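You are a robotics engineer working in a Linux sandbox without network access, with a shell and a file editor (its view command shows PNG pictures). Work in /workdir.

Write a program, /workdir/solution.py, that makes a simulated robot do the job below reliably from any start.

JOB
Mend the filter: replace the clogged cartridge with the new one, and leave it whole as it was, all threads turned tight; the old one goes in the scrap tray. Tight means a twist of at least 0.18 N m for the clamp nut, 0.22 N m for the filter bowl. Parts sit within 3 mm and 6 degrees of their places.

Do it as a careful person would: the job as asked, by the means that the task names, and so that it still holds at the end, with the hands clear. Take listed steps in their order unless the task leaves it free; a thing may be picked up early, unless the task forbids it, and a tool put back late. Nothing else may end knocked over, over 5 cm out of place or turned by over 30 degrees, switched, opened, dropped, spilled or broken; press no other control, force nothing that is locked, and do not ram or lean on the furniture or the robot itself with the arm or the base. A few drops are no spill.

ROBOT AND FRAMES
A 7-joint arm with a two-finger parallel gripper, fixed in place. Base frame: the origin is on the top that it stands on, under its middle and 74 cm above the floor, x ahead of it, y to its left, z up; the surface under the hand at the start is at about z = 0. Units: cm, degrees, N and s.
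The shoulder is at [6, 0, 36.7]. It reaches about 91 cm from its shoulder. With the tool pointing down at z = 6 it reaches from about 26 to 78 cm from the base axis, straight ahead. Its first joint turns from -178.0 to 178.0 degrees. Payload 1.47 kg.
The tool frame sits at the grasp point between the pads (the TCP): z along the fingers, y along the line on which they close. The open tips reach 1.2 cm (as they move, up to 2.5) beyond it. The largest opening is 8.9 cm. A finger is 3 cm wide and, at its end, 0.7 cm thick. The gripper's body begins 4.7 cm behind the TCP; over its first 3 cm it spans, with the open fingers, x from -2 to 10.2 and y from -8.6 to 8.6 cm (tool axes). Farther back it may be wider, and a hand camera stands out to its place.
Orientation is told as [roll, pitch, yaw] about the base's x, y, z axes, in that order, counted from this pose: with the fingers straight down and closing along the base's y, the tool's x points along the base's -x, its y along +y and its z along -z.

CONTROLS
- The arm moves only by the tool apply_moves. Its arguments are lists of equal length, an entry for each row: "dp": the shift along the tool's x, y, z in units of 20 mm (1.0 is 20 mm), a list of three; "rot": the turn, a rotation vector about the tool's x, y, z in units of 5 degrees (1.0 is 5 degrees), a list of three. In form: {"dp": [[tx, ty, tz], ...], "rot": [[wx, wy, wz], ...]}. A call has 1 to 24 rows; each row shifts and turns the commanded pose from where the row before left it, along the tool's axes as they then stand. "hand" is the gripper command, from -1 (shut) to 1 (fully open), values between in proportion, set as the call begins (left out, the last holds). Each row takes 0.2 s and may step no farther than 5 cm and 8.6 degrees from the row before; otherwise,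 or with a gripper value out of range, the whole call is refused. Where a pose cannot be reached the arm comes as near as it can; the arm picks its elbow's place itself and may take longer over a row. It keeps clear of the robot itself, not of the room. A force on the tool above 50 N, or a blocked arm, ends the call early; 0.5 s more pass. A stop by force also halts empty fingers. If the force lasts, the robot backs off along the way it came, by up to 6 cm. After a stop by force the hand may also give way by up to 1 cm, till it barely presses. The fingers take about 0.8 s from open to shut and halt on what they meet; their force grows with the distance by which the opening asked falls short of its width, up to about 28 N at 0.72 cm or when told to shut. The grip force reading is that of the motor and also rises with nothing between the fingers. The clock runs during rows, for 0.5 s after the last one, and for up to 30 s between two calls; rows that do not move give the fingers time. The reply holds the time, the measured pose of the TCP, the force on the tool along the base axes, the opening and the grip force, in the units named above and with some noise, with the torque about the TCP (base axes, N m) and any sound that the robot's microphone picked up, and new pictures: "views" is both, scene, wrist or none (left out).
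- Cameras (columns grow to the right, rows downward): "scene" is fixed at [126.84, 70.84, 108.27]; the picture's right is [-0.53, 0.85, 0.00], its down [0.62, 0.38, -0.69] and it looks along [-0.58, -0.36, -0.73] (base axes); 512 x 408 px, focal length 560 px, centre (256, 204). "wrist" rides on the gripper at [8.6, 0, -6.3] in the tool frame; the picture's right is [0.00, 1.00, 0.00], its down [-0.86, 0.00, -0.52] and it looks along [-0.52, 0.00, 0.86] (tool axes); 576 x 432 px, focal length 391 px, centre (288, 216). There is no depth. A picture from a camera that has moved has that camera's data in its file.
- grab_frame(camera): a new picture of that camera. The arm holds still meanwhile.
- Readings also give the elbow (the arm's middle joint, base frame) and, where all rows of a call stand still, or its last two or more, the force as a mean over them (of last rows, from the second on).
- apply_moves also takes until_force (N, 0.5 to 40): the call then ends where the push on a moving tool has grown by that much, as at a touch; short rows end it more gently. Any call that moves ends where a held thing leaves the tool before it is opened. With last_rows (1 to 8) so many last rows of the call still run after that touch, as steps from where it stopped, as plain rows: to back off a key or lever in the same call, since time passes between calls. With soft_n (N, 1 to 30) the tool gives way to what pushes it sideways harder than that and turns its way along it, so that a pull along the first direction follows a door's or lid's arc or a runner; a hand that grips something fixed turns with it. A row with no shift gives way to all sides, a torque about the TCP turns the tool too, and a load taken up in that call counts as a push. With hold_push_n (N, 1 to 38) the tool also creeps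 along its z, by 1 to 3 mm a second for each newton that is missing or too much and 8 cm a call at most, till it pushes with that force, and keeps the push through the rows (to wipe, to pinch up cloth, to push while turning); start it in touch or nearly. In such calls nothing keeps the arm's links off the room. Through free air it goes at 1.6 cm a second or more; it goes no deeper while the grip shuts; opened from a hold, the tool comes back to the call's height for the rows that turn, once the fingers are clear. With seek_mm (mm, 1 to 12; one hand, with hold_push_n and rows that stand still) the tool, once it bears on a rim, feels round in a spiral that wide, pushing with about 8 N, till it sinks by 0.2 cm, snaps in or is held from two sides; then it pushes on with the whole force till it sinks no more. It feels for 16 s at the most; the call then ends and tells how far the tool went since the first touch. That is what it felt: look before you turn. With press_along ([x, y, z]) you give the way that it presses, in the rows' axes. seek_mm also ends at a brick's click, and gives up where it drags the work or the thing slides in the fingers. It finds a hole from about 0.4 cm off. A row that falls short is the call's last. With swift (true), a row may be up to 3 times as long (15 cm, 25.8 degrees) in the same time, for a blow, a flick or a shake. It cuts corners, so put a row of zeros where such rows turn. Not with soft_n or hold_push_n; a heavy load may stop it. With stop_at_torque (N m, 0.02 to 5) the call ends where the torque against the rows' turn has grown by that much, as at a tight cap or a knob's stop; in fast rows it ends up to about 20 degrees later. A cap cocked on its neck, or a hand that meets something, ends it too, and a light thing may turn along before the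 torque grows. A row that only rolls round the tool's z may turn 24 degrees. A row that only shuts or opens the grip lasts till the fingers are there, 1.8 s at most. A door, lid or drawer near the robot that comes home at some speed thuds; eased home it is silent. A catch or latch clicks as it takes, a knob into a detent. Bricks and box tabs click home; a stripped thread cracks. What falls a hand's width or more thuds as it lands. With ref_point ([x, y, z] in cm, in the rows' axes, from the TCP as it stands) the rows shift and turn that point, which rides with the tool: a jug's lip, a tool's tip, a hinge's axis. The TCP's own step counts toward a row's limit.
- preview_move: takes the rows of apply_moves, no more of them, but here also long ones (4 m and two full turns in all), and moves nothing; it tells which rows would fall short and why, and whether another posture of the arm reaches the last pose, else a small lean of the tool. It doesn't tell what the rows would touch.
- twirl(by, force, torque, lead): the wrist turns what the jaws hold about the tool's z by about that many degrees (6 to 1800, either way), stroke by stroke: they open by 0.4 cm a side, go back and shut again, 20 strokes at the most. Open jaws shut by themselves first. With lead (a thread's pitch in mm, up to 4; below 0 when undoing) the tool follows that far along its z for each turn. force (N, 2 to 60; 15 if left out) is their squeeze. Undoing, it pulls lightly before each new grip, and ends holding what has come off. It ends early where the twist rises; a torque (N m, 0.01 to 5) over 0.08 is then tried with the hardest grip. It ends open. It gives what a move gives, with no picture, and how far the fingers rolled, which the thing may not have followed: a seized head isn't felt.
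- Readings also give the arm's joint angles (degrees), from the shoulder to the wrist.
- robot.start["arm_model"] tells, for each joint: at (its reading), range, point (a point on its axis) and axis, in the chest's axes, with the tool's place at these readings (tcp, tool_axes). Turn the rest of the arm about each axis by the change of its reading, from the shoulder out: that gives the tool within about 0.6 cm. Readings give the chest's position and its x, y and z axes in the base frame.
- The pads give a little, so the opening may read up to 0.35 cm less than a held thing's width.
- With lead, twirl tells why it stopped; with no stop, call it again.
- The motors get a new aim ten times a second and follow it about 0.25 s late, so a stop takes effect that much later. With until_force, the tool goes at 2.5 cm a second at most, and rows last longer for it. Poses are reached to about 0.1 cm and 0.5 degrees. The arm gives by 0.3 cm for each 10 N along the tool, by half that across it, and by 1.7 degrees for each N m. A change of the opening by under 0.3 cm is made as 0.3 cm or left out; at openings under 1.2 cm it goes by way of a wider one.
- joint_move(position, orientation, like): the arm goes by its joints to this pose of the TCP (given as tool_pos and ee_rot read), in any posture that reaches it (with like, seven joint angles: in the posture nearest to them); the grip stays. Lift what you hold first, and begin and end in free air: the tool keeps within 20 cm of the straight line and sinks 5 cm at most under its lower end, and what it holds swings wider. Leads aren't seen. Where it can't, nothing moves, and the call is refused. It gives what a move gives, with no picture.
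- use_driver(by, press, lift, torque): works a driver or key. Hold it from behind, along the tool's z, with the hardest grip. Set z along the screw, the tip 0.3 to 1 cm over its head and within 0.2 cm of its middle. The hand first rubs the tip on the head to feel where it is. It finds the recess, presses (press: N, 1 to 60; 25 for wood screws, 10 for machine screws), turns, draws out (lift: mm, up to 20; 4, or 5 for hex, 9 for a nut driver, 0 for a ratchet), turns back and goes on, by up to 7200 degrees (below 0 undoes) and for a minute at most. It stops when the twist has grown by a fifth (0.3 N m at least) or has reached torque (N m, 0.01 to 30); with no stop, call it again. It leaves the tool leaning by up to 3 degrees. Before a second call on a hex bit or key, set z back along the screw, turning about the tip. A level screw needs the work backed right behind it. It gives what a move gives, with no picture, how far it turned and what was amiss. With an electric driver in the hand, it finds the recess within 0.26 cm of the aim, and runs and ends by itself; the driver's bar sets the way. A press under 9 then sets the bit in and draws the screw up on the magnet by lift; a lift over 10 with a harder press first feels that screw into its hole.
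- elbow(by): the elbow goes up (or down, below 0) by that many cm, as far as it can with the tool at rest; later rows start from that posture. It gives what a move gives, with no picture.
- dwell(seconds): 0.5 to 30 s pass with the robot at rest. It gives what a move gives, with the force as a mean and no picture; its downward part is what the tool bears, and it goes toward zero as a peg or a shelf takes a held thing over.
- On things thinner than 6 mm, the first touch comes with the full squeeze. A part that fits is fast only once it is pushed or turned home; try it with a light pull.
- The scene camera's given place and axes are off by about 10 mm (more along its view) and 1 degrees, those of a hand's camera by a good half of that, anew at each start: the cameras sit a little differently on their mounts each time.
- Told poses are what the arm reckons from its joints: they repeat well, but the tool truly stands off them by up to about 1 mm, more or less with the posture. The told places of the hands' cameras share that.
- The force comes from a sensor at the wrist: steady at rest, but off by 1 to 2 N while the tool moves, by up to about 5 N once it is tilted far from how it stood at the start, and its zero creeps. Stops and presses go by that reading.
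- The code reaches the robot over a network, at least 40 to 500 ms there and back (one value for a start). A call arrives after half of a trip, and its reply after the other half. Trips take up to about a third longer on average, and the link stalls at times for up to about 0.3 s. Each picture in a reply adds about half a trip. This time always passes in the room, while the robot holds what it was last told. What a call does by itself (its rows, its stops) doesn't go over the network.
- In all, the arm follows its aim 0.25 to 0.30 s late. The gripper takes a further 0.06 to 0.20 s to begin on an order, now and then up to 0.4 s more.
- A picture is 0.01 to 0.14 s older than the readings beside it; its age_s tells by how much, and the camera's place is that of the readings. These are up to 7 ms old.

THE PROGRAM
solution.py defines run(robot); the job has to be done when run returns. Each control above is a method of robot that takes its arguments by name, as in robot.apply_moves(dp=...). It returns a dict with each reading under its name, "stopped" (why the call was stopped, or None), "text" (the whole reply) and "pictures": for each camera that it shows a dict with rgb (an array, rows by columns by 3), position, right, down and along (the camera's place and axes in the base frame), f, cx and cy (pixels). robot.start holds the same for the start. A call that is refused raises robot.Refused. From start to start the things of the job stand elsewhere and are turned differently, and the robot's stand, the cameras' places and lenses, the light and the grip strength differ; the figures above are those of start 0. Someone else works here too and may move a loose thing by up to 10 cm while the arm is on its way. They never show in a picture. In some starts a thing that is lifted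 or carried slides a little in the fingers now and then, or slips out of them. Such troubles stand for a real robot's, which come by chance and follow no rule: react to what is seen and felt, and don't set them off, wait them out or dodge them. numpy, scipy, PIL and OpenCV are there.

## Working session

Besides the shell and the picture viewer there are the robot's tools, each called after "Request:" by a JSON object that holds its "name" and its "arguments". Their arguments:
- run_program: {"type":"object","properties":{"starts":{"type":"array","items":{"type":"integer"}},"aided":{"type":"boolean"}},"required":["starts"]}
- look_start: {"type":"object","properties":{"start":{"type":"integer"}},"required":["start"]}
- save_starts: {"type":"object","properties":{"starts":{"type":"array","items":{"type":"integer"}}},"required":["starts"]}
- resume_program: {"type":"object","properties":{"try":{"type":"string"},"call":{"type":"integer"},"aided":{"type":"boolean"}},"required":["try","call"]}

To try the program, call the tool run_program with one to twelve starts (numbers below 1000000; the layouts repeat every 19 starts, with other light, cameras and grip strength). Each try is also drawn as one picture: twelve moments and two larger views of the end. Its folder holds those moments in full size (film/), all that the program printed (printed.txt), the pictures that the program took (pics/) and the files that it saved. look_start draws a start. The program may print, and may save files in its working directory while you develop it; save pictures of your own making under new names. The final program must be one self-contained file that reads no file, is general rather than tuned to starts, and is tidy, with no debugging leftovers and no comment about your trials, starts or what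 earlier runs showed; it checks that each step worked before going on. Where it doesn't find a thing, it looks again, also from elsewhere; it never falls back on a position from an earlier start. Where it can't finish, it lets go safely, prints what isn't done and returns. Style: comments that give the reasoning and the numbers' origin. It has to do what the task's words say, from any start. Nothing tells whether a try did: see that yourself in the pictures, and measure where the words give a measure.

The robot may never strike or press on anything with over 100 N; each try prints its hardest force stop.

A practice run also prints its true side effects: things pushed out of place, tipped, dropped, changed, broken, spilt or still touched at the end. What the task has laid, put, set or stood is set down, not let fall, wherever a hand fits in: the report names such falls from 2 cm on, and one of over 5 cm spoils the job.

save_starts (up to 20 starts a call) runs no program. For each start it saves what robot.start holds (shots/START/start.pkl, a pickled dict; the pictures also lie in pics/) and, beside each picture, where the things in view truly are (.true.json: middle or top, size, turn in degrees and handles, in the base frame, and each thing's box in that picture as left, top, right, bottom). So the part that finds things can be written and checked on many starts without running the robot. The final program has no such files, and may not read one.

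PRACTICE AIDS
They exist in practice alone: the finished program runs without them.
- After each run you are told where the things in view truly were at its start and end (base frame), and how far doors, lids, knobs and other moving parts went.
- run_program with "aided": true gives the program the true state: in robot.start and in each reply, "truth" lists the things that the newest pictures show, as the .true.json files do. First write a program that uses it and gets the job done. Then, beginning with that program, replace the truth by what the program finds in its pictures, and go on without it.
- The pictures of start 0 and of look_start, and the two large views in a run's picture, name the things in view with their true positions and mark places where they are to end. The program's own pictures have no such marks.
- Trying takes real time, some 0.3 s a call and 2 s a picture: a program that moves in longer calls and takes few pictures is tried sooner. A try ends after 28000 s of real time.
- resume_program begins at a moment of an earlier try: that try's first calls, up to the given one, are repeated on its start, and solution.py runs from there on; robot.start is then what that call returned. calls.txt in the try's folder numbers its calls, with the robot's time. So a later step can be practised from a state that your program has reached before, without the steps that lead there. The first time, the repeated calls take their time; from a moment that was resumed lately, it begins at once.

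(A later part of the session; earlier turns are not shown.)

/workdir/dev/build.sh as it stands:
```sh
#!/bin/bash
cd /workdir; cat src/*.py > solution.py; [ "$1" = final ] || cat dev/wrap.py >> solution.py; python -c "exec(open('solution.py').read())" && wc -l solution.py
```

View /tmp/a.png

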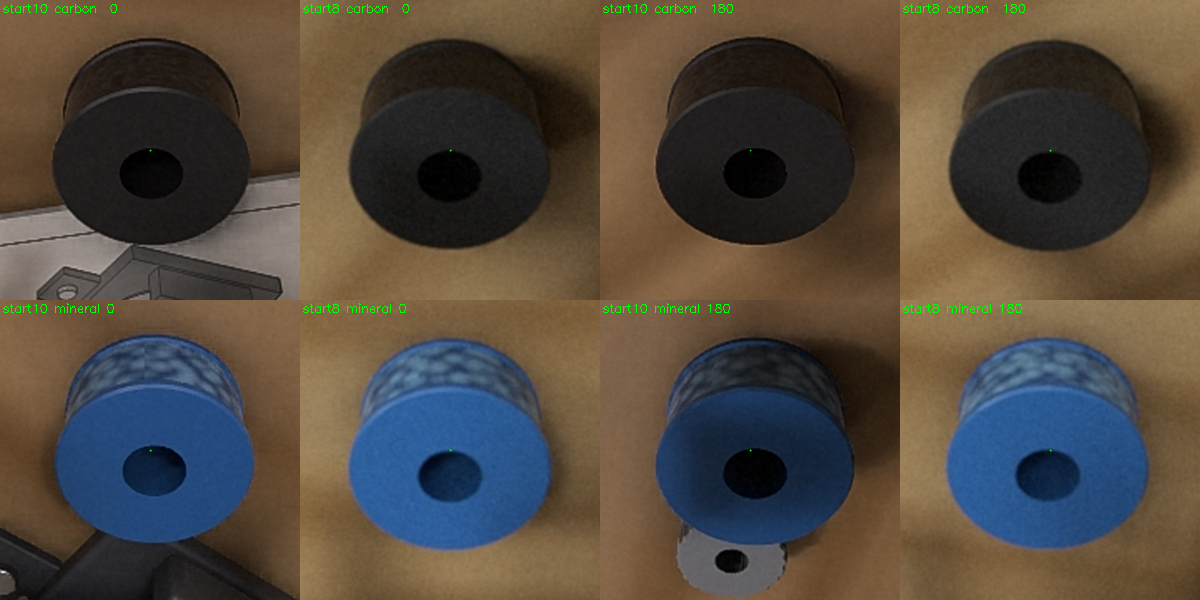

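```bash
cd /workdir && dev/build.sh && wc -l src/*.py && cat src/a_head.py src/b_view.py
```

```text
1546 solution.py
   89 src/a_head.py
  237 src/b_view.py
   57 src/c_cal.py
  137 src/d_find.py
  199 src/e_arm.py
  191 src/f_room.py
  567 src/g_job.py
 1477 total
"""Mend the shower filter: swap the clogged cartridge for the new one.

The filter is a stack of cartridges on an upright rod, held by a clamp nut and covered by a
screw-on bowl. The robot takes it apart from the top, parks the sound parts on bare table, lays
the clogged cartridge in the scrap tray and builds the stack up again on the new one.

Units: cm, degrees and N, in the base frame unless said otherwise; the table top is z = 0.
"""
from contextlib import suppress
from copy import copy
from dataclasses import dataclass, replace

import cv2
import numpy as np
from scipy import ndimage
from scipy.optimize import least_squares
from scipy.spatial.transform import Rotation

UP = np.array([0.0, 0.0, 1.0])
ARM_AXIS = np.array([6.0, 0.0])         # the arm's first joint turns about this upright line


@dataclass(frozen=True)
class Part:
    """A round part of the filter, by its measured size."""
    name: str
    colour: str
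    radius: float
    height: float
    hole: float = 0.0       # radius of the bore
    fillet: float = 0.0     # radius of the rounded top edge
    collar: float = 0.0     # height of a narrower foot, which is hidden from above
    grip: float = 0.45      # height of the TCP over the top when it is gripped
    lead: float = 0.0       # pitch of its thread in mm
    turns: float = 0.0      # turns from the thread's start to tight
    torque: float = 0.0     # twist to tighten with, N m: two thirds more than the job asks for


BOWL = Part("filter bowl", "steel", 2.9, 9.9, fillet=0.4, grip=-2.3, lead=2.0, turns=3.0, torque=0.37)
NUT = Part("clamp nut", "grey", 1.38, 1.4, hole=0.4, collar=0.45, grip=1.2, lead=1.25, turns=6.4, torque=0.30)
MINERAL = Part("mineral cartridge", "blue", 2.1, 2.3, hole=0.65)
CARBON = Part("carbon cartridge", "black", 2.1, 2.3, hole=0.65)
CLOGGED = Part("clogged cartridge", "brown", 2.1, 2.3, hole=0.65)
NEW = Part("new cartridge", "white", 2.1, 2.3, hole=0.65)
TRAY = Part("scrap tray", "red", 8.5, 2.2)
FILTER = Part("filter's foot", "black", 6.5, 3.5)       # with its ports; it is screwed to the table

# Heights on the filter: the tops of the seated bowl and nut, the rod's end and the stack's seat.
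BOWL_TOP, NUT_TOP, ROD_TOP, SEAT = 13.3, 12.7, 12.45, 4.4
LOWEST_OVER_ROD = 8.1       # the palm meets the rod's end with the TCP at 7.8
TRAY_FLOOR = 0.4
FINGERTIP = 2.3             # how far the half-shut fingers reach past the TCP
STROKE = 250.0              # one turn of the hand, well inside the last joint's 350 degrees
STRAY = 10.0                # how far someone else may move a loose thing


def unit(v):
    return v / np.linalg.norm(v, axis=-1, keepdims=True)


def turn(vector):
    """The matrix of a rotation vector in degrees."""
    return Rotation.from_rotvec(vector, degrees=True).as_matrix()


def direction(radians):
    return np.array([np.cos(radians), np.sin(radians)])


def ring(radius, z=0.0, n=24):
    a = np.arange(n) * 2 * np.pi / n
    return np.column_stack([radius * np.cos(a), radius * np.sin(a), np.full(n, z)])


def grid(centre, half, step):
    """A square of points (x, y) round a centre, rows along y."""
    g = np.arange(-half, half + step / 2, step)
    return np.stack(np.meshgrid(g + centre[0], g + centre[1]), axis=-1)


def at_height(xy, z):
    xy = np.asarray(xy, float)[..., :2]
    return np.concatenate([xy, np.full(xy.shape[:-1] + (1,), float(z))], axis=-1)


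def tool_axes(rpy):
    """The tool's axes as columns; at zero angles its x points along -x and its z down."""
    return Rotation.from_euler("xyz", rpy, degrees=True).as_matrix() @ np.diag([-1.0, 1.0, -1.0])


# ---------------------------------------------------------------------------------------------
# Pictures
# ---------------------------------------------------------------------------------------------

class Mount:
    """The wrist camera's seat on the tool: the told one, and a correction that is learnt."""

    def __init__(self, reply):
        picture, axes = reply["pictures"]["wrist"], tool_axes(reply["ee_rot"])
        self.place = axes.T @ (picture["position"] - np.array(reply["tool_pos"]))
        told = np.column_stack([picture[k] for k in ("right", "down", "along")])
        self.axes = Rotation.from_matrix(axes.T @ told).as_matrix()
        self.fix = np.zeros(6)      # shift in cm, then turn in degrees, in the tool's axes

    def pose(self, tool, axes):
        return tool + axes @ (self.place + self.fix[:3]), axes @ turn(self.fix[3:]) @ self.axes


class View:
    """One picture with its camera. Colours are kept as logarithms (lightness, red over blue,
    green over both), so that shade changes the first alone and a colour cast is an offset."""

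    def __init__(self, reply, camera, mount=None):
        picture = reply["pictures"][camera]
        self.f, self.centre = picture["f"], np.array([picture["cx"], picture["cy"]]) - 0.5
        self.tool, self.tool_axes = np.array(reply["tool_pos"], float), tool_axes(reply["ee_rot"])
        self.mount = mount
        if mount:
            self.seat()
        else:
            self.eye = np.array(picture["position"], float)
            self.axes = np.column_stack([picture[k] for k in ("right", "down", "along")])
        log = np.log(cv2.GaussianBlur(np.asarray(picture["rgb"], np.float32), (0, 0), 0.8) + 8)
        red, green, blue = log[..., 0], log[..., 1], log[..., 2]
        self.colour = np.dstack([log.mean(axis=2), red - blue, green - (red + blue) / 2])
        self.clear = np.ones(red.shape, np.float32)
        if mount:
            self.mask_fingers(reply["gripper_width"])

    def seat(self):
        self.eye, self.axes = self.mount.pose(self.tool, self.tool_axes)

    def mask_fingers(self, opening):
        """Blank out the fingers, as a little more than their 3 cm width and 2.5 cm reach."""
        for side in (-1, 1):
            corners = [(x, side * (opening / 2 + y), z) for x in (-1.8, 1.8)
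                       for y, z in ((-0.25, 2.4), (1.2, 2.4), (-0.25, -3.5), (4.0, -3.5))]
            self.blank(self.tool + np.array(corners) @ self.tool_axes.T)

    def blank(self, points, margin=1):
        """Mark the picture as hidden within the hull of those points that lie before the camera."""
        points = points[(points - self.eye) @ self.axes[:, 2] > 1.0]
        if len(points) > 2:
            hull = cv2.convexHull(self.project(points).astype(np.int32))
            cv2.fillConvexPoly(self.clear, hull, 0.0)
            cv2.polylines(self.clear, [hull], True, 0.0, margin)

    def without(self, posts):
        """A copy with upright cylinders (x, y, radius, top) blanked out."""
        other = copy(self)
        other.clear = self.clear.copy()
        for x, y, radius, top in posts:
            other.blank(np.vstack([ring(radius + 0.5), ring(radius + 0.5, top)]) + [x, y, 0])
        return other

    def project(self, points):
        local = (points - self.eye) @ self.axes
        return self.centre + self.f * local[..., :2] / np.maximum(local[..., 2:], 1e-3)

    def on_plane(self, pixels, z):
        flat = (np.asarray(pixels, float) - self.centre) / self.f
        rays = at_height(flat, 1.0) @ self.axes.T
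        return self.eye + rays * (z - self.eye[2]) / np.minimum(rays[..., 2:], -1e-3)

    def read(self, image, pixels):
        """An image's values at any array of pixels; nan outside the frame."""
        flat = np.clip(pixels.reshape(-1, 2), -9, 9999).astype(np.float32)
        count = len(flat)
        flat = np.resize(flat, (-(-count // 1024), 1024, 2))
        out = cv2.remap(image, flat, None, cv2.INTER_LINEAR, borderValue=(np.nan,) * 3)
        return out.reshape((-1,) + image.shape[2:])[:count].reshape(pixels.shape[:-1] + image.shape[2:])

    def sees(self, points):
        return self.read(self.clear, self.project(points)) > 0.5

    def colour_at(self, points):
        return self.read(self.colour, self.project(points))


# ---------------------------------------------------------------------------------------------
# Fitting a part's outline to the edges in a picture
# ---------------------------------------------------------------------------------------------

# Edges count by lightness and hue. Hue weighs more: shadows and wood grain hardly change it.
EDGE_WEIGHTS = np.array([1.0, 1.5, 2.0], np.float32)


def outline(part, top, axis, eye, n=48, sides=True):
    """Points and tangents of a part's edges as seen from the eye, with a weight for each (0 where
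    it is hidden). `top` is the middle of the top face and `axis` points out of that face."""
    first = unit(np.cross(axis, [0.6, 0.8, 0.0] if abs(axis[2]) > 0.7 else UP))
    plane = np.array([first, np.cross(axis, first)])
    out = ring(1.0, n=n)[:, :2] @ plane
    along = np.cross(axis, out)
    to_eye = eye - top
    facing = out @ to_eye > part.radius
    top_seen = to_eye @ axis > 0
    rim = top + part.radius * out
    weight = np.where(facing | top_seen, 1.0, 0.0)
    if part.fillet:
        # A rounded edge is seen where the sight line grazes it; on the near side, where there is
        # only a gleam somewhere on the rounding, its middle stands in and counts less.
        core = top + (part.radius - part.fillet) * out - part.fillet * axis
        sight = eye - core
        slope = np.arctan2(-np.sum(sight * out, axis=1), sight @ axis)
        slope = np.where(slope > 0, slope, np.minimum(-2 * slope, np.pi / 4))[:, None]
        rim = core + part.fillet * (np.cos(slope) * out + np.sin(slope) * axis)
        weight = weight * np.where(facing, 0.3, 1.0)
    points, tangents, weights = [rim], [along], [weight]
    if part.hole:
        face = top if top_seen else top - part.height * axis
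        points.append(face + part.hole * out[::2])
        tangents.append(along[::2])
        weights.append(np.ones(n // 2))
    if sides:
        length = part.height - part.collar
        foot = top - length * axis
        points.append(foot + part.radius * out)
        tangents.append(along)
        weights.append(np.where(facing | ((eye - foot) @ axis < 0), 0.5, 0.0))
        flat = plane @ to_eye
        spread = np.arccos(min(1.0, part.radius / max(np.linalg.norm(flat), 1e-6)))
        steps = np.linspace(0.1, 0.9, max(3, int(n * length / part.radius / 9)))[:, None]
        for sign in (-1, 1):
            angle = np.arctan2(flat[1], flat[0]) + sign * spread
            graze = np.array([np.cos(angle), np.sin(angle)]) @ plane
            points.append(top + part.radius * graze - steps * length * axis)
            tangents.append(np.tile(axis, (len(steps), 1)))
            weights.append(np.full(len(steps), 0.5 if spread > 0.3 else 0.0))
    return np.vstack(points), np.vstack(tangents), np.concatenate(weights)


def across(view, points, tangents):
    """The points' pixels and the picture's unit normals to the tangents there."""
    pixels = view.project(points)
    step = view.project(points + 0.01 * tangents) - pixels + 1e-9
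    return pixels, unit(step[..., ::-1] * [1, -1])


def find_edges(view, points, tangents, reach):
    """Search up to `reach` pixels across an outline: the edges' pixels, normals and firmness."""
    pixels, normals = across(view, points, tangents)
    offsets = np.arange(-reach - 1, reach + 1.01, 0.5)
    line = view.read(view.colour, pixels[:, None] + offsets[:, None] * normals[:, None])
    change = np.nan_to_num(np.linalg.norm((line[:, 3:] - line[:, :-3]) * EDGE_WEIGHTS, axis=2))
    offsets = offsets[:-3] + 0.75
    peak = (change[:, 1:-1] >= change[:, :-2]) & (change[:, 1:-1] > change[:, 2:])
    # Of two edges the nearer is preferred, unless the other is much the stronger.
    merit = peak * np.sqrt(change[:, 1:-1]) * np.exp(-0.7 * (offsets[1:-1] / reach) ** 2)
    rows, best = np.arange(len(points)), merit.argmax(axis=1) + 1
    before, here, after = (change[rows, best + k] for k in (-1, 0, 1))
    shift = 0.25 * (after - before) / np.maximum(2 * here - before - after, 1e-6)
    shift = offsets[best] + np.clip(shift, -0.25, 0.25)
    firm = np.clip((here - 0.03) / 0.07, 0, 1) * peak.any(axis=1)    # grain stays under 0.03
    return pixels + shift[:, None] * normals, normals, firm


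def fit_outlines(sightings, start, spread, reaches, masked=True):
    """Fit numbers to the edges in one or more pictures. `sightings(numbers)` lists (view, outline)
    pairs; `spread` is how far each number may be expected to lie from `start`. Gives the numbers
    and, for each picture, the share of the outline that lies on an edge."""
    start, spread = np.asarray(start, float), np.asarray(spread, float)
    numbers = start

    def measure(reach):
        found = []
        for view, (points, tangents, weights) in sightings(numbers):
            seen = view.sees(points) if masked else np.isfinite(view.colour_at(points)[:, 0])
            found.append((*find_edges(view, points, tangents, reach), weights * seen))
        return found

    def gaps(values):
        return [np.sum((view.project(shape[0]) - pixels) * normals, axis=1)
                for (view, shape), (pixels, normals, _, _) in zip(sightings(values), edges)]

    for reach in reaches:
        edges = measure(reach)
        trust = np.concatenate([firm * weights for _, _, firm, weights in edges])
        for _ in range(2):      # reweighting, so that stray edges lose their pull
            gap = np.concatenate(gaps(numbers))
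            pull = np.sqrt(trust / (1 + (gap / (0.35 * reach)) ** 2))
            numbers = least_squares(
                lambda v: np.concatenate([pull * np.concatenate(gaps(v)), (v - start) / spread]),
                numbers, method="lm", max_nfev=3 * (len(start) + 1), x_scale=spread).x
    edges = measure(2.5)
    shares = [np.sum(weights * firm * (np.abs(gap) < 1.5)) / max(weights.sum(), 12.0)
              for gap, (_, _, firm, weights) in zip(gaps(numbers), edges)]
    return numbers, shares


def edge_map(view, part, z, centre, half, sides=True):
    """How well an upright part with its top at z fits at each point of a grid (0 to 1)."""
    middle = at_height(centre, z)
    per_pixel = np.linalg.norm(view.eye - middle) / view.f
    step = max(1.5 * per_pixel, half / 45)
    places = at_height(grid(centre, half, step), z)
    points, tangents, weights = outline(part, middle, UP, view.eye, n=28, sides=sides)
    points, tangents, weights = points[weights > 0], tangents[weights > 0], weights[weights > 0]
    blur = 0.45 * step / per_pixel
    soft = cv2.GaussianBlur(view.colour, (0, 0), blur) * EDGE_WEIGHTS
    pixels, normals = across(view, places[..., None, :] + (points - middle), tangents)

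    def change(direction):
        span = (1 + blur) * direction
        return np.linalg.norm(view.read(soft, pixels + span) - view.read(soft, pixels - span), axis=-1)

    # An edge counts only as far as it runs along the outline.
    strength = np.nan_to_num(np.maximum(change(normals) - change(normals[..., ::-1] * [1, -1]), 0))
    seen = (view.read(view.clear, pixels) > 0.5) * weights
    score = np.sum(seen * strength / (strength + 0.1), axis=-1)
    return places, score / np.maximum(seen.sum(axis=-1), 0.7 * weights.sum())


def peaks(score, count, apart):
    """Indices of the highest local maxima of a map, at least `apart` cells from each other."""
    best = np.argwhere((score == ndimage.maximum_filter(score, 2 * apart + 1)) & (score > 0))
    return [tuple(i) for i in sorted(best, key=lambda i: -score[tuple(i)])[:count]]


def fit_upright(view, part, top, sides):
    """Refine the place of an upright part whose top is at a known height."""
    xy, (share,) = fit_outlines(
        lambda v: [(view, outline(part, at_height(v, top[2]), UP, view.eye, sides=sides))],
        top[:2], (2, 2), (4, 2.5, 2))
    return at_height(xy, top[2]), share
```

```bash
cd /workdir && cat src/c_cal.py src/d_find.py
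```

```text
# ---------------------------------------------------------------------------------------------
# Finding the filter's axis, and with it the wrist camera's true seat
# ---------------------------------------------------------------------------------------------

class Calibration:
    """The filter is fixed, so its top must come out at one place however the hand is turned or
    raised. That gives both the place and the camera's seat, which is told only to about 6 mm
    (more along the view) and 0.6 degrees."""

    SPREAD = np.array([0.6, 0.6, 1.0, 0.6, 0.6, 0.6, 10.0, 10.0])

    def __init__(self, mount, centre):
        self.mount, self.centre = mount, np.array(centre[:2], float)
        self.sights = []        # (view, part, height of its top, its pixel, its distance)

    def apply(self, numbers):
        self.mount.fix, self.centre = numbers[:6].copy(), numbers[6:].copy()
        for view, *_ in self.sights:
            view.seat()

    def add(self, view, part, z, half):
        """Take in a picture of a part on the filter's axis. False if the part is not in it."""
        best_top, best_share = None, 0.55
        for rise in (0.0, -0.8, 0.8):
            places, score = edge_map(view, part, z + rise, self.centre, half, sides=False)
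            for index in peaks(score, 2, 3):
                top, (share,) = fit_outlines(
                    lambda v: [(view, outline(part, v, UP, view.eye, sides=False))],
                    places[index], (2, 2, 1), (4, 2.5, 2))
                if share > best_share:
                    best_top, best_share = top, share
            if best_share > 0.8:
                break
        if best_top is None:
            return False
        self.sights.append((view, part, z, view.project(best_top), np.linalg.norm(best_top - view.eye)))
        prior = np.concatenate([np.zeros(6), self.centre])

        def misfit(numbers):
            self.apply(numbers)
            rows = [(numbers - prior) / self.SPREAD]
            for seen, thing, height, pixel, distance in self.sights:
                top = at_height(self.centre, height)
                size = seen.f * thing.radius * (1 / np.linalg.norm(top - seen.eye) - 1 / distance)
                rows.append(np.append(seen.project(top) - pixel, size) / 0.5)   # good to 0.5 px
            return np.concatenate(rows)

        start = np.concatenate([self.mount.fix, self.centre])
        self.apply(least_squares(misfit, start, loss="soft_l1", f_scale=2.0).x)
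        return True

    def scatter(self):
        """How far each picture's own finding lies from the common place, in cm."""
        return np.array([np.linalg.norm(view.on_plane(pixel, z)[:2] - self.centre)
                         for view, _, z, pixel, _ in self.sights])


# ---------------------------------------------------------------------------------------------
# Finding things by colour and outline. Colours are taken relative to the table's wood as the
# same camera sees it, which cancels that camera's brightness and cast.
# ---------------------------------------------------------------------------------------------

def wood_colour(colours):
    """The typical colour among those that can be wood (red over blue by a good third or more)."""
    colours = colours.reshape(-1, 3)
    warm = (colours[:, 1] > 0.3) & (colours[:, 1] < 0.95) & (np.abs(colours[:, 2] - 0.07) < 0.1)
    return np.median(colours[warm], axis=0) if warm.any() else np.array([4.7, 0.6, 0.06])


def looks(kind, colours):
    """Whether colours (relative to the wood) are of a kind. Uncoloured things lie 0.35 to 0.5
    under the wood in red over blue; glare on the table takes off up to 0.25, and makes even
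    black plastic as light as the wood."""
    light, warm, green = np.moveaxis(colours, -1, 0)
    plain = (warm < -0.25) & (warm > -0.75)
    return {
        "wood": lambda: (warm > -0.27) & (warm < 0.35) & (np.abs(green) < 0.1),
        "red": lambda: (green < -0.27) & (warm > -0.25),
        "blue": lambda: warm < -0.7,
        "white": lambda: plain & (light > -0.4),
        "grey": lambda: plain & (light > -1.3) & (light < 0.7),
        "black": lambda: plain & (light < 0.2),
        "steel": lambda: (warm < -0.12) & (warm > -0.8),
        "brown": lambda: (warm > -0.15) & (green > -0.27) & (green < 0.02),
    }[kind]()


def share_of(kind, view, wood, points):
    """The share of those points that the view sees which have a kind of colour (last axis)."""
    seen = view.sees(points)
    right = looks(kind, view.colour_at(points) - wood) & seen
    return right.sum(axis=-1) / np.maximum(seen.sum(axis=-1), 0.5 * seen.shape[-1])


def filter_places(view, wood):
    """Likely places of the filter, best first: a dark foot on open table, over it a mirror body
    that shows the table's colour, and a round top at the bowl's height."""
    places = at_height(grid(ARM_AXIS, 72, 1.0), 0)
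    towards = unit(at_height(view.eye - places, 0))[..., None, :]
    beside = np.cross(UP, towards)

    def arc(radius, z, half_angle):
        a = np.radians(np.linspace(-half_angle, half_angle, 11))[:, None]
        return places[..., None, :] + radius * (np.cos(a) * towards + np.sin(a) * beside) + z * UP

    foot = view.colour_at(arc(3.7, 1.0, 100)) - wood
    score = np.mean((foot[..., 0] < -0.25) & (foot[..., 1] < -0.2), axis=-1)
    score *= share_of("wood", view, wood, arc(9.0, 0.0, 120))
    score *= 0.3 + 0.7 * share_of("wood", view, wood, arc(2.9, 8.0, 50))
    score *= 0.5 + 0.5 * share_of("steel", view, wood, places[..., None, :] + ring(1.7, BOWL_TOP, 8))
    score *= np.abs(np.linalg.norm(places[..., :2] - ARM_AXIS, axis=-1) - 47) < 25
    found = []
    for index in peaks(ndimage.gaussian_filter(score, 0.7), 4, 5):
        tops, fit = edge_map(view, BOWL, BOWL_TOP, places[index], 2.0, sides=False)
        if score[index] > 0.15:
            found.append((score[index] * fit.max(), tops.reshape(-1, 3)[fit.argmax()][:2]))
    return [place for _, place in sorted(found, key=lambda entry: -entry[0])]


def find_tray(view, wood, centre, half):
    """The tray's middle and the heading of its long side, or None: its 13 x 11 cm outline is
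    slid and turned over the red in the picture, at half its height. Hidden spots don't count."""
    step = 0.25 if half < 30 else 0.5
    places = at_height(grid(centre, half, step), 1.6)
    red = looks("red", view.colour_at(places) - wood)
    votes = (np.where(red, 1.0, -1.0) * view.sees(places)).astype(np.float32)
    box, best = grid((0, 0), 10.5, step), (0.45, None)
    for heading in np.radians(np.arange(0, 180, 4)):
        u, v = np.abs(box @ direction(heading)), np.abs(box @ direction(heading + np.pi / 2))
        inside = (u < 6.5) & (v < 5.5)
        kernel = inside - 0.3 * ((u < 8.0) & (v < 7.0) & ~inside)
        score = cv2.filter2D(votes, -1, kernel / inside.sum(), borderType=cv2.BORDER_CONSTANT)
        if score.max() > best[0]:
            best = (score.max(), (places.reshape(-1, 3)[score.argmax()][:2], heading))
    return best[1]


def find_upright(view, wood, part, centre, half, floor=0.0, ground="wood"):
    """The top of a part that stands within `half` of a centre, or None. Colour proposes places,
    the outline has to confirm them, and open ground has to lie round most of it: that rules out
    the parts drawn on the leaflet."""
    z, r = floor + part.height, part.radius
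    if view.eye[2] < z + 6:
        return None
    face = np.vstack([ring(0.5 * r, n=6), ring(0.8 * r, n=10)])
    places = at_height(grid(centre, half, r / 4), z)[..., None, :]
    score = share_of(part.colour, view, wood, places + face)
    score *= 1.1 - share_of(part.colour, view, wood, places + ring(1.6 * r, n=12))
    score = ndimage.gaussian_filter(score, 0.8)
    guesses = [(places[i][0], 0.5 * r) for i in peaks(score, 4, 4) if score[i] > 0.3]
    best_top, best_share = None, 0.6
    for guess, slack in guesses + [(np.asarray(centre), min(half, 4.0))]:
        tops, fit = edge_map(view, part, z, guess, slack, sides=part is not BOWL)
        top, share = fit_upright(view, part, tops.reshape(-1, 3)[fit.argmax()], sides=part is not BOWL)
        coloured = share_of(part.colour, view, wood, top + face) > (0.3 if part is BOWL else 0.6)
        beyond_doubt = share > 0.88 and np.linalg.norm(top[:2] - centre[:2]) < 1.0
        around = share_of(ground, view.without([(*top[:2], r, z)]), wood, at_height(top, floor) + ring(r + 1.5))
        if (share > best_share and view.sees(top + ring(r)).mean() > 0.6
                and (coloured and around > 0.6 or beyond_doubt and around > 0.3)):
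            best_top, best_share = top, share
            if share > 0.75:
                break
    return best_top


def find_on_rod(view, part, centre, z):
    """The top of a part on the filter's axis at about height z, or None."""
    tops, fit = edge_map(view, part, z, centre, 0.8, sides=False)
    top, (share,) = fit_outlines(lambda v: [(view, outline(part, v, UP, view.eye, sides=False))],
                                 tops.reshape(-1, 3)[fit.argmax()], (0.5, 0.5, 0.5), (4, 2.5, 2))
    return top if share > 0.45 and np.linalg.norm(top[:2] - centre) < 0.5 else None


def find_in_hand(view, hold):
    """How the held part sits now, and how well that fits the picture. One picture can't tell a
    shift along its sight line, so only a slide up or down between the pads is sought."""
    down = view.tool_axes.T @ -UP

    def fit(slide):
        def shape(v):       # the second number takes up the camera's error across the pads
            top = view.tool + view.tool_axes @ (hold.top + v[0] * down + [0, v[1], 0])
            return outline(hold.part, top, view.tool_axes @ hold.axis, view.eye)

        numbers, (share,) = fit_outlines(lambda v: [(view, shape(v))], (slide, 0.0), (0.5, 0.1),
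                                         (7, 4, 2.5), masked=False)
        return numbers[0], share

    # Much of the outline stays on some edge when the part slides, so all slides are always tried,
    # from a little behind the first hold to the fingertips. One has to fit better to be believed.
    fits = [fit(slide) for slide in (0.0, *np.arange(-hold.slid - 0.6, FINGERTIP - hold.top[2], 0.3))]
    slide, share = max(fits, key=lambda entry: entry[1] - 0.08 * min(abs(entry[0]), 1.5))
    return replace(hold, top=hold.top + slide * down, slid=hold.slid + slide), share
```

```bash
cd /workdir && cat src/e_arm.py src/f_room.py
```

```text
# ---------------------------------------------------------------------------------------------
# Moving the arm
# ---------------------------------------------------------------------------------------------

class Mishap(Exception):
    """A step went wrong in a way that a fresh look and another try may mend."""


class Crowded(Mishap):
    """The parked bowl stands where the hand has to go."""


class CannotFinish(Exception):
    """The job has to be left as it is."""


def bearing(point):
    return np.degrees(np.arctan2(point[1] - ARM_AXIS[1], point[0] - ARM_AXIS[0]))


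def distance_out(point):
    return np.linalg.norm(np.asarray(point)[..., :2] - ARM_AXIS, axis=-1)


@dataclass(frozen=True)
class Pose:
    """A pose of the tool. At twist 0 the camera is on the side away from the arm, and the twist
    is close to the last joint's angle. Pitch swings the fingers towards the camera's side."""
    position: np.ndarray
    twist: float = 0.0
    pitch: float = 0.0

    @property
    def axes(self):
        return tool_axes([0, 0, bearing(self.position) - 180 - self.twist]) @ turn([0, self.pitch, 0])

    def raised(self, by):
        return Pose(self.position + by * UP, self.twist, self.pitch)

    def at(self, z):
        return self.raised(z - self.position[2])

    def overreach(self):
        """How far outward the pose lies beyond reach. The wrist's centre is 24.7 cm behind the
        TCP and 7.6 cm off the tool's axis; upper arm and forearm span 64.9 cm from the shoulder,
        of which 63.6 are used so that the elbow never locks."""
        back = -24.7 * self.axes[:, 2]
        outward = at_height(direction(np.radians(bearing(self.position))), 0)
        wrist = self.position + back - 7.6 * unit(outward - back * (outward @ back) / 24.7 ** 2)
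        return distance_out(wrist) - np.sqrt(max(63.6 ** 2 - (wrist[2] - 36.7) ** 2, 0.0))

    def within_reach(self):
        outward = at_height(direction(np.radians(bearing(self.position))), 0)
        return Pose(self.position - max(self.overreach(), 0.0) * outward, self.twist, self.pitch)


@dataclass(frozen=True)
class Hold:
    """How a part sits in the fingers: the middle of its top in the tool's axes, the pitch of the
    tool at which it is upright, and how far it seems to have slid since it was gripped."""
    part: Part
    top: np.ndarray
    lean: float
    slid: float = 0.0

    @property
    def axis(self):
        return turn([0, -self.lean, 0]) @ -UP

    def pose_for(self, top, twist):
        """The tool's pose that stands the part upright with its top at a point."""
        pose = Pose(top, twist, self.lean)
        for _ in range(2):
            pose = Pose(top - pose.axes @ self.top, twist, self.lean)
        return pose


class Arm:
    """The robot's controls in terms of poses. Every move starts from the measured pose."""

    def __init__(self, robot):
        self.robot, self.reply, self.hold = robot, robot.start, None

    @property
    def position(self):
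        return np.array(self.reply["tool_pos"], float)

    @property
    def opening(self):
        return self.reply["gripper_width"]

    @property
    def pose(self):
        axes = tool_axes(self.reply["ee_rot"])
        twist = bearing(self.position) - 180 - np.degrees(np.arctan2(-axes[0, 1], axes[1, 1]))
        twist += 360 * round((self.reply["joint angles"][6] - twist) / 360)
        return Pose(self.position, twist, np.degrees(np.arctan2(axes[2, 0], -axes[2, 2])))

    def call(self, control, **arguments):
        """Use a control; gives why it stopped ('' if it ran to its end)."""
        try:
            self.reply = getattr(self.robot, control)(**arguments)
        except self.robot.Refused as refusal:
            raise Mishap(f"a move was refused: {refusal}") from refusal
        if self.hold and self.opening < 2 * self.hold.part.radius - 0.6:
            part, self.hold = self.hold.part, None
            raise Mishap(f"the {part.name} slipped out of the fingers")
        return self.reply["stopped"] or ""

    def rest(self, rows=1, **options):
        return self.call("apply_moves", dp=[[0, 0, 0]] * rows, rot=[[0, 0, 0]] * rows, **options)

    def open_to(self, opening):
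        self.hold = None
        self.rest(3, hand=float(np.clip(opening / 4.45 - 1, -1, 1)))    # 8.9 cm from -1 to 1

    def follow(self, poses, **options):
        """Go through poses, with a row for each, or more where one may not step so far (5 cm, 8.6
        degrees). True if nothing stopped the arm."""
        position, axes = self.position, tool_axes(self.reply["ee_rot"])
        shifts, turns = [], []
        for pose in poses:
            shift, swing = pose.position - position, Rotation.from_matrix(axes.T @ pose.axes).as_rotvec(degrees=True)
            count = int(max(np.linalg.norm(shift) / 4.9, np.linalg.norm(swing) / 8.5)) + 1
            for k in range(count):
                shifts.append(((axes @ turn(swing * k / count)).T @ shift / count / 2).tolist())
                turns.append((swing / count / 5).tolist())
            position, axes = pose.position, pose.axes
        for k in range(0, len(shifts), 24):
            if self.call("apply_moves", dp=shifts[k:k + 24], rot=turns[k:k + 24], **options):
                return False
        return True

    def line(self, goal, step=2.5, **options):
        """Go straight to a pose, `step` cm and at most 7 degrees a row."""
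        start = self.pose
        shift = goal.position - start.position
        swing = abs(goal.twist - start.twist) + abs(goal.pitch - start.pitch)
        swing += abs(bearing(goal.position) - bearing(start.position))
        count = int(np.ceil(max(np.linalg.norm(shift) / step, swing / 7, 1)))
        return self.follow([Pose(start.position + t * shift, start.twist + t * (goal.twist - start.twist),
                                 start.pitch + t * (goal.pitch - start.pitch))
                            for t in np.arange(1, count + 1) / count], **options)

    def roll(self, by, rise=0.0, **options):
        """Turn about the tool's own axis, clockwise as seen from above; gives why it stopped."""
        count = int(np.ceil(abs(by) / 15))
        return self.call("apply_moves", dp=[[0, 0, -rise / 2 / count]] * count,
                         rot=[[0, 0, by / 5 / count]] * count, **options)

    def comes_up(self):
        """Pull lightly: True if the held thing follows. What is fast stops the hand within 0.4 cm."""
        return self.line(self.pose.raised(0.9), 0.1, until_force=9)

    def check_arrival(self, goal):
        if np.linalg.norm(goal.position - self.position) > 0.8:
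            raise Mishap("the arm did not get to where it was sent")

    def move(self, goal, step=2.5):
        """A straight move through free air."""
        self.line(goal, step)
        self.check_arrival(goal)

    def settle(self, goal):
        """Move, then take out what is left: a move ends up to 1 mm and 0.5 degrees off."""
        for _ in range(3):
            self.move(goal, 1.5)
            lean = np.degrees(np.linalg.norm(tool_axes(self.reply["ee_rot"])[:, 2] - goal.axes[:, 2]))
            if np.linalg.norm(goal.position - self.position) < 0.08 and lean < 0.35:
                return

    def feel_down(self, goal, step=0.5):
        """Lower the held thing to a pose, or till something bears it (then True). It may only
        have brushed an edge, so a stop counts when a second one comes at the same height."""
        for _ in range(6):
            before = self.position[2]
            if self.line(goal, step, until_force=5):
                return False
            if before - self.position[2] < 0.12:
                break
            step = min(step, 0.15)
        return True

    def land(self, goal, lowest=0.0):
        """Lower the held part till it is borne (then True), slowly for the last 0.7 cm before the
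        pose where that is due. The touch decides: a slide may have been misjudged in the picture."""
        z = goal.position[2]
        return (self.feel_down(goal.at(max(z + 0.7, lowest)))
                or self.feel_down(goal.at(max(z - 1.2 - max(self.hold.slid, 0.0), lowest)), 0.12))

    def seek(self, mm):
        """Feel round for the way down. That tilts the hand, so it is set upright again: where the
        held part sank, or else where it was."""
        before = self.pose
        self.rest(3, hold_push_n=6, seek_mm=mm)
        sank = before.position[2] - self.position[2] > 0.15
        self.line(replace(before, position=self.position) if sank else before)


# ---------------------------------------------------------------------------------------------
# What stands where, and how the hand keeps clear of it
# ---------------------------------------------------------------------------------------------

def hand_points(opening, hold=None):
    """Points on the underside of the hand and of what it holds, in the tool's axes."""
    fingers = [(x, side * (opening / 2 + y), z) for side in (-1, 1) for x in (-1.3, 1.3)
               for y, z in ((0.0, FINGERTIP), (0.8, FINGERTIP), (2.2, -1.2))]
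    body = [(x, y, -4.7) for x in (-2.5, 2.5) for y in (-8.6, -6, -3, 0, 3, 6, 8.6)]
    body += [(x, y, -4.7) for x in (5.0, 7.6, 10.2) for y in (-3, 0, 3)]
    body += [(-4.0, y, -7.7) for y in (-4, 0, 4)]
    points = np.array(fingers + body)
    if hold:
        # A deeply held part can slide farther than the 2.5 cm that every way leaves under it.
        spare = max(FINGERTIP - hold.top[2] - 2.5, 0.0)
        rim = ring(hold.part.radius, n=8) @ turn([0, -hold.lean, 0]).T + hold.top
        points = np.vstack([points, rim, rim - (hold.part.height + spare) * hold.axis])
    return points


class Room:
    """A map of the table in 0.5 cm cells, and the places of the known things on it."""

    CELL, HALF = 0.5, 100.0
    TALL = 27.0     # what isn't known is taken to be as high as the leaflet
    STAND = np.array([[-16.0, -16.0], [15.0, 22.0]])    # corners of the robot's own plate
    STAND_TOP = 10.5

    def __init__(self, centre):
        self.centre = centre            # the filter's axis
        self.tops = {}                  # loose parts: the middle of the top, where last seen
        self.tray = None                # middle and heading
        self.bad_spots = []             # where a part could not be set down
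        self.cells = at_height(grid(ARM_AXIS, self.HALF, self.CELL), 0)
        self.low = np.zeros(self.cells.shape[:2], bool)
        self.littered = np.zeros_like(self.low)         # last seen with something unknown on it
        self.votes = np.zeros(self.cells.shape[:2])     # above 0: table rather than floor
        self.to_tall = self.to_litter = None

    def index(self, points):
        ij = np.rint((np.asarray(points)[..., :2] - ARM_AXIS + self.HALF) / self.CELL).astype(int)
        ij = np.clip(ij, 0, len(self.cells) - 1)
        return ij[..., 1], ij[..., 0]

    def away_from(self, point):
        return np.linalg.norm(self.cells[..., :2] - point[:2], axis=-1)

    def posts(self, skip=()):
        """The known things as upright cylinders (x, y, radius, top): the filter's foot with its
        two ports, its bowl or stack, the loose parts, and the tray in four quarters."""
        posts = [(*top[:2], part.radius, top[2]) for part, top in self.tops.items() if part not in skip]
        if FILTER not in skip:
            posts += [(*self.centre, FILTER.radius, FILTER.height), (*self.centre, BOWL.radius, BOWL_TOP)]
        if self.tray and TRAY not in skip:
            middle, heading = self.tray
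            posts += [(*(middle + u * direction(heading) + v * direction(heading + np.pi / 2)), 4.0, TRAY.height)
                      for u in (-3.25, 3.25) for v in (-2.75, 2.75)]
        return np.reshape(posts, (-1, 4))

    def stand_distance(self, points):
        xy = np.asarray(points)[..., :2]
        return np.linalg.norm(xy - np.clip(xy, *self.STAND), axis=-1)

    def take_in(self, view, wood):
        """Where a sight line ends on wood or on the tray, nothing tall stands. The floor is wood
        too, but less yellow and, with its planks, more finely patterned than the table."""
        pixels = view.project(self.cells)
        in_view = view.sees(self.cells) & (self.away_from(view.eye) < 2.2 * view.eye[2])
        seen = in_view & view.without(self.posts()).sees(self.cells)
        colours = view.read(view.colour, pixels) - wood
        wooden = looks("wood", colours) & seen
        self.low |= wooden | (looks("red", colours) & seen)
        self.littered[in_view] = (seen & ~wooden)[in_view]
        self.to_tall = self.to_litter = None
        near = wooden & (self.away_from(self.centre) < 17)
        if near.sum() > 200 and view.eye[2] > 35:
            light = view.colour[..., 0]
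            fine = np.abs(cv2.GaussianBlur(light, (0, 0), 0.6) - cv2.GaussianBlur(light, (0, 0), 1.8))
            fine = view.read(cv2.GaussianBlur(np.minimum(fine, 0.03), (0, 0), 4), pixels)
            yellow = colours[..., 2] - 0.15 * colours[..., 1]       # glare lowers both alike
            floor = fine / np.median(fine[near]) - 1 - (yellow - np.median(yellow[near])) / 0.025
            self.votes[seen] += np.where(wooden, np.clip(1.2 - floor, -1, 1), -1)[seen]

    def known_ground(self):
        covered = np.zeros_like(self.low)
        for x, y, radius, _ in self.posts():
            covered |= self.away_from(np.array([x, y])) < radius + 2.5
        return covered

    def tall_distance(self, points):
        if self.to_tall is None:
            self.low |= self.known_ground()
            tall = ndimage.binary_opening(~self.low, iterations=3)
            self.to_tall = (ndimage.distance_transform_edt(~tall) - ndimage.distance_transform_edt(tall)) * self.CELL
        return self.to_tall[self.index(points)]

    def litter_distance(self, points):
        """To the nearest thing, 2 cm wide or more, that isn't where anything is known to be."""
        if self.to_litter is None:
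            litter = ndimage.binary_opening(self.littered, np.ones((4, 4)))
            self.to_litter = ndimage.distance_transform_edt(~litter) * self.CELL
        return self.to_litter[self.index(points)]

    def gaps(self, points, posts):
        """For each point and obstacle: the distance across, and the height over its top."""
        beside = np.linalg.norm(points[:, None, :2] - posts[:, :2], axis=-1) - posts[:, 2]
        others = [self.tall_distance(points), self.stand_distance(points), self.litter_distance(points)]
        return (np.column_stack([beside, *others]),
                points[:, 2:] - np.append(posts[:, 3], [self.TALL, self.STAND_TOP, NEW.height]))

    def clearance(self, pose, shape, skip=()):
        return np.maximum(*self.gaps(pose.position + shape @ pose.axes.T, self.posts(skip))).min()

    def bowl_gap(self, pose, shape):
        """The distance from the parked bowl to those parts of the hand that are lower than it."""
        points = pose.position + shape @ pose.axes.T
        if BOWL not in self.tops:
            return np.inf
        low = points[points[:, 2] < self.tops[BOWL][2] + 1.0]
        return np.linalg.norm(low[:, :2] - self.tops[BOWL][:2], axis=1).min(initial=np.inf) - BOWL.radius

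    def safe_height(self, pose, shape, margin=2.5):
        """The lowest TCP height here that leaves a margin to everything. Loose things may have
        been moved unseen: a low one may be anywhere, the bowl anywhere within 10 cm."""
        points, posts = pose.position + shape @ pose.axes.T, self.posts()
        if BOWL in self.tops:
            posts = np.vstack([posts, (*self.tops[BOWL][:2], BOWL.radius + STRAY - margin, self.tops[BOWL][2])])
        beside, over = self.gaps(points, posts)
        lowest = min(points[:, 2].min() - 1.5, over[beside < margin + 0.5].min(initial=np.inf))
        return pose.position[2] + margin - lowest

    def way(self, start, goal, shape):
        """Rows from one pose to another: up, round the arm's axis just high enough, and down."""
        swing = bearing(goal.position) - bearing(start.position)
        radii = distance_out(start.position), distance_out(goal.position)
        turning = abs(goal.twist - start.twist - swing) + abs(goal.pitch - start.pitch)
        count = int(max(np.radians(abs(swing)) * max(radii) + abs(radii[1] - radii[0]), turning / 3)) + 2
        track = np.linspace([bearing(start.position), radii[0], start.position[2], start.twist, start.pitch],
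                            [bearing(goal.position), radii[1], goal.position[2], goal.twist, goal.pitch], count)

        def pose_of(row):
            return Pose(at_height(ARM_AXIS + row[1] * direction(np.radians(row[0])), row[2]), *row[3:])

        ends = track[[0, -1]].copy()
        needed = [self.safe_height(pose_of(row), shape) for row in track]
        track[:, 2] = np.maximum(track[:, 2], ndimage.maximum_filter1d(needed, 7))
        track = np.vstack([ends[0], track, ends[1]])
        # Rows of equal effort: 3 cm or 7 degrees of the hand's own turn each.
        steps = np.diff(track, axis=0)
        length = np.linalg.norm(np.diff([pose_of(row).position for row in track], axis=0), axis=1)
        effort = np.maximum(length / 3, (np.abs(steps[:, 3] - steps[:, 0]) + np.abs(steps[:, 4])) / 7)
        effort = np.concatenate([[0], np.cumsum(effort + 1e-6)])
        marks = np.linspace(0, effort[-1], int(np.ceil(effort[-1])) + 1)[1:]
        rows = np.column_stack([np.interp(marks, effort, column) for column in track.T])
        return [pose_of(row).within_reach() for row in rows]

    def best_twist(self, pose_for, shape, now, skip=()):
        """The pose, of those that `pose_for(twist)` gives, with room for the hand (4 cm is enough),
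        a wide berth for the bowl, little turning, and the last joint well inside its range."""
        def cost(twist):
            pose = pose_for(twist)
            berth = 0.0 if BOWL in skip else min(self.bowl_gap(pose, shape), STRAY + 2)
            return (-min(self.clearance(pose, shape, skip), 4.0) - 0.2 * berth
                    + abs(twist - now) / 300 + abs(twist) / 200)
        return pose_for(min(np.arange(-120.0, 121.0, 15.0), key=cost))

    def parking_place(self, part):
        """The bare spot near the filter that best meets the distances the hand needs."""
        bare = (ndimage.gaussian_filter(self.votes, 2.0) > 0.1) | self.known_ground()
        regions, _ = ndimage.label(ndimage.binary_opening(bare, iterations=4))
        table = regions == regions[self.index(self.centre)]
        to_edge = ndimage.distance_transform_edt(table) * self.CELL - part.radius
        to_filter, out = self.away_from(self.centre), distance_out(self.cells)
        # The hand's body is 8.6 cm to each side and passes over all but the bowl and the stack.
        slack = [to_edge - 5.0, self.tall_distance(self.cells) - 9.0, self.stand_distance(self.cells) - 12.0,
                 self.litter_distance(self.cells) - 6.5, to_filter - (15.0 if part is BOWL else 13.0),
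                 out - 28, 66 - out]
        slack += [self.away_from(spot) - 6.0 for spot in self.bad_spots]
        # A toppled bowl rolls off, so it and the low things are kept 22 cm apart where there is room.
        berth = np.full(out.shape, 22.0)
        for other, place in [*self.tops.items(), (TRAY, self.tray[0])]:
            if other is not part:
                apart = self.away_from(place)
                slack.append(apart - (14.0 if BOWL in (part, other) or other is TRAY else 8.5))
                berth = np.minimum(berth, apart) if BOWL in (part, other) else berth
        merit = np.minimum(np.min(slack, axis=0), 1.5) + 0.25 * berth - 0.08 * to_filter + 0.05 * np.minimum(to_edge, 11)
        merit[to_edge < 2.5] = -np.inf
        if not np.isfinite(merit.max()):
            raise CannotFinish("no bare spot was seen on the table")
        return self.cells.reshape(-1, 3)[merit.argmax()][:2]
```

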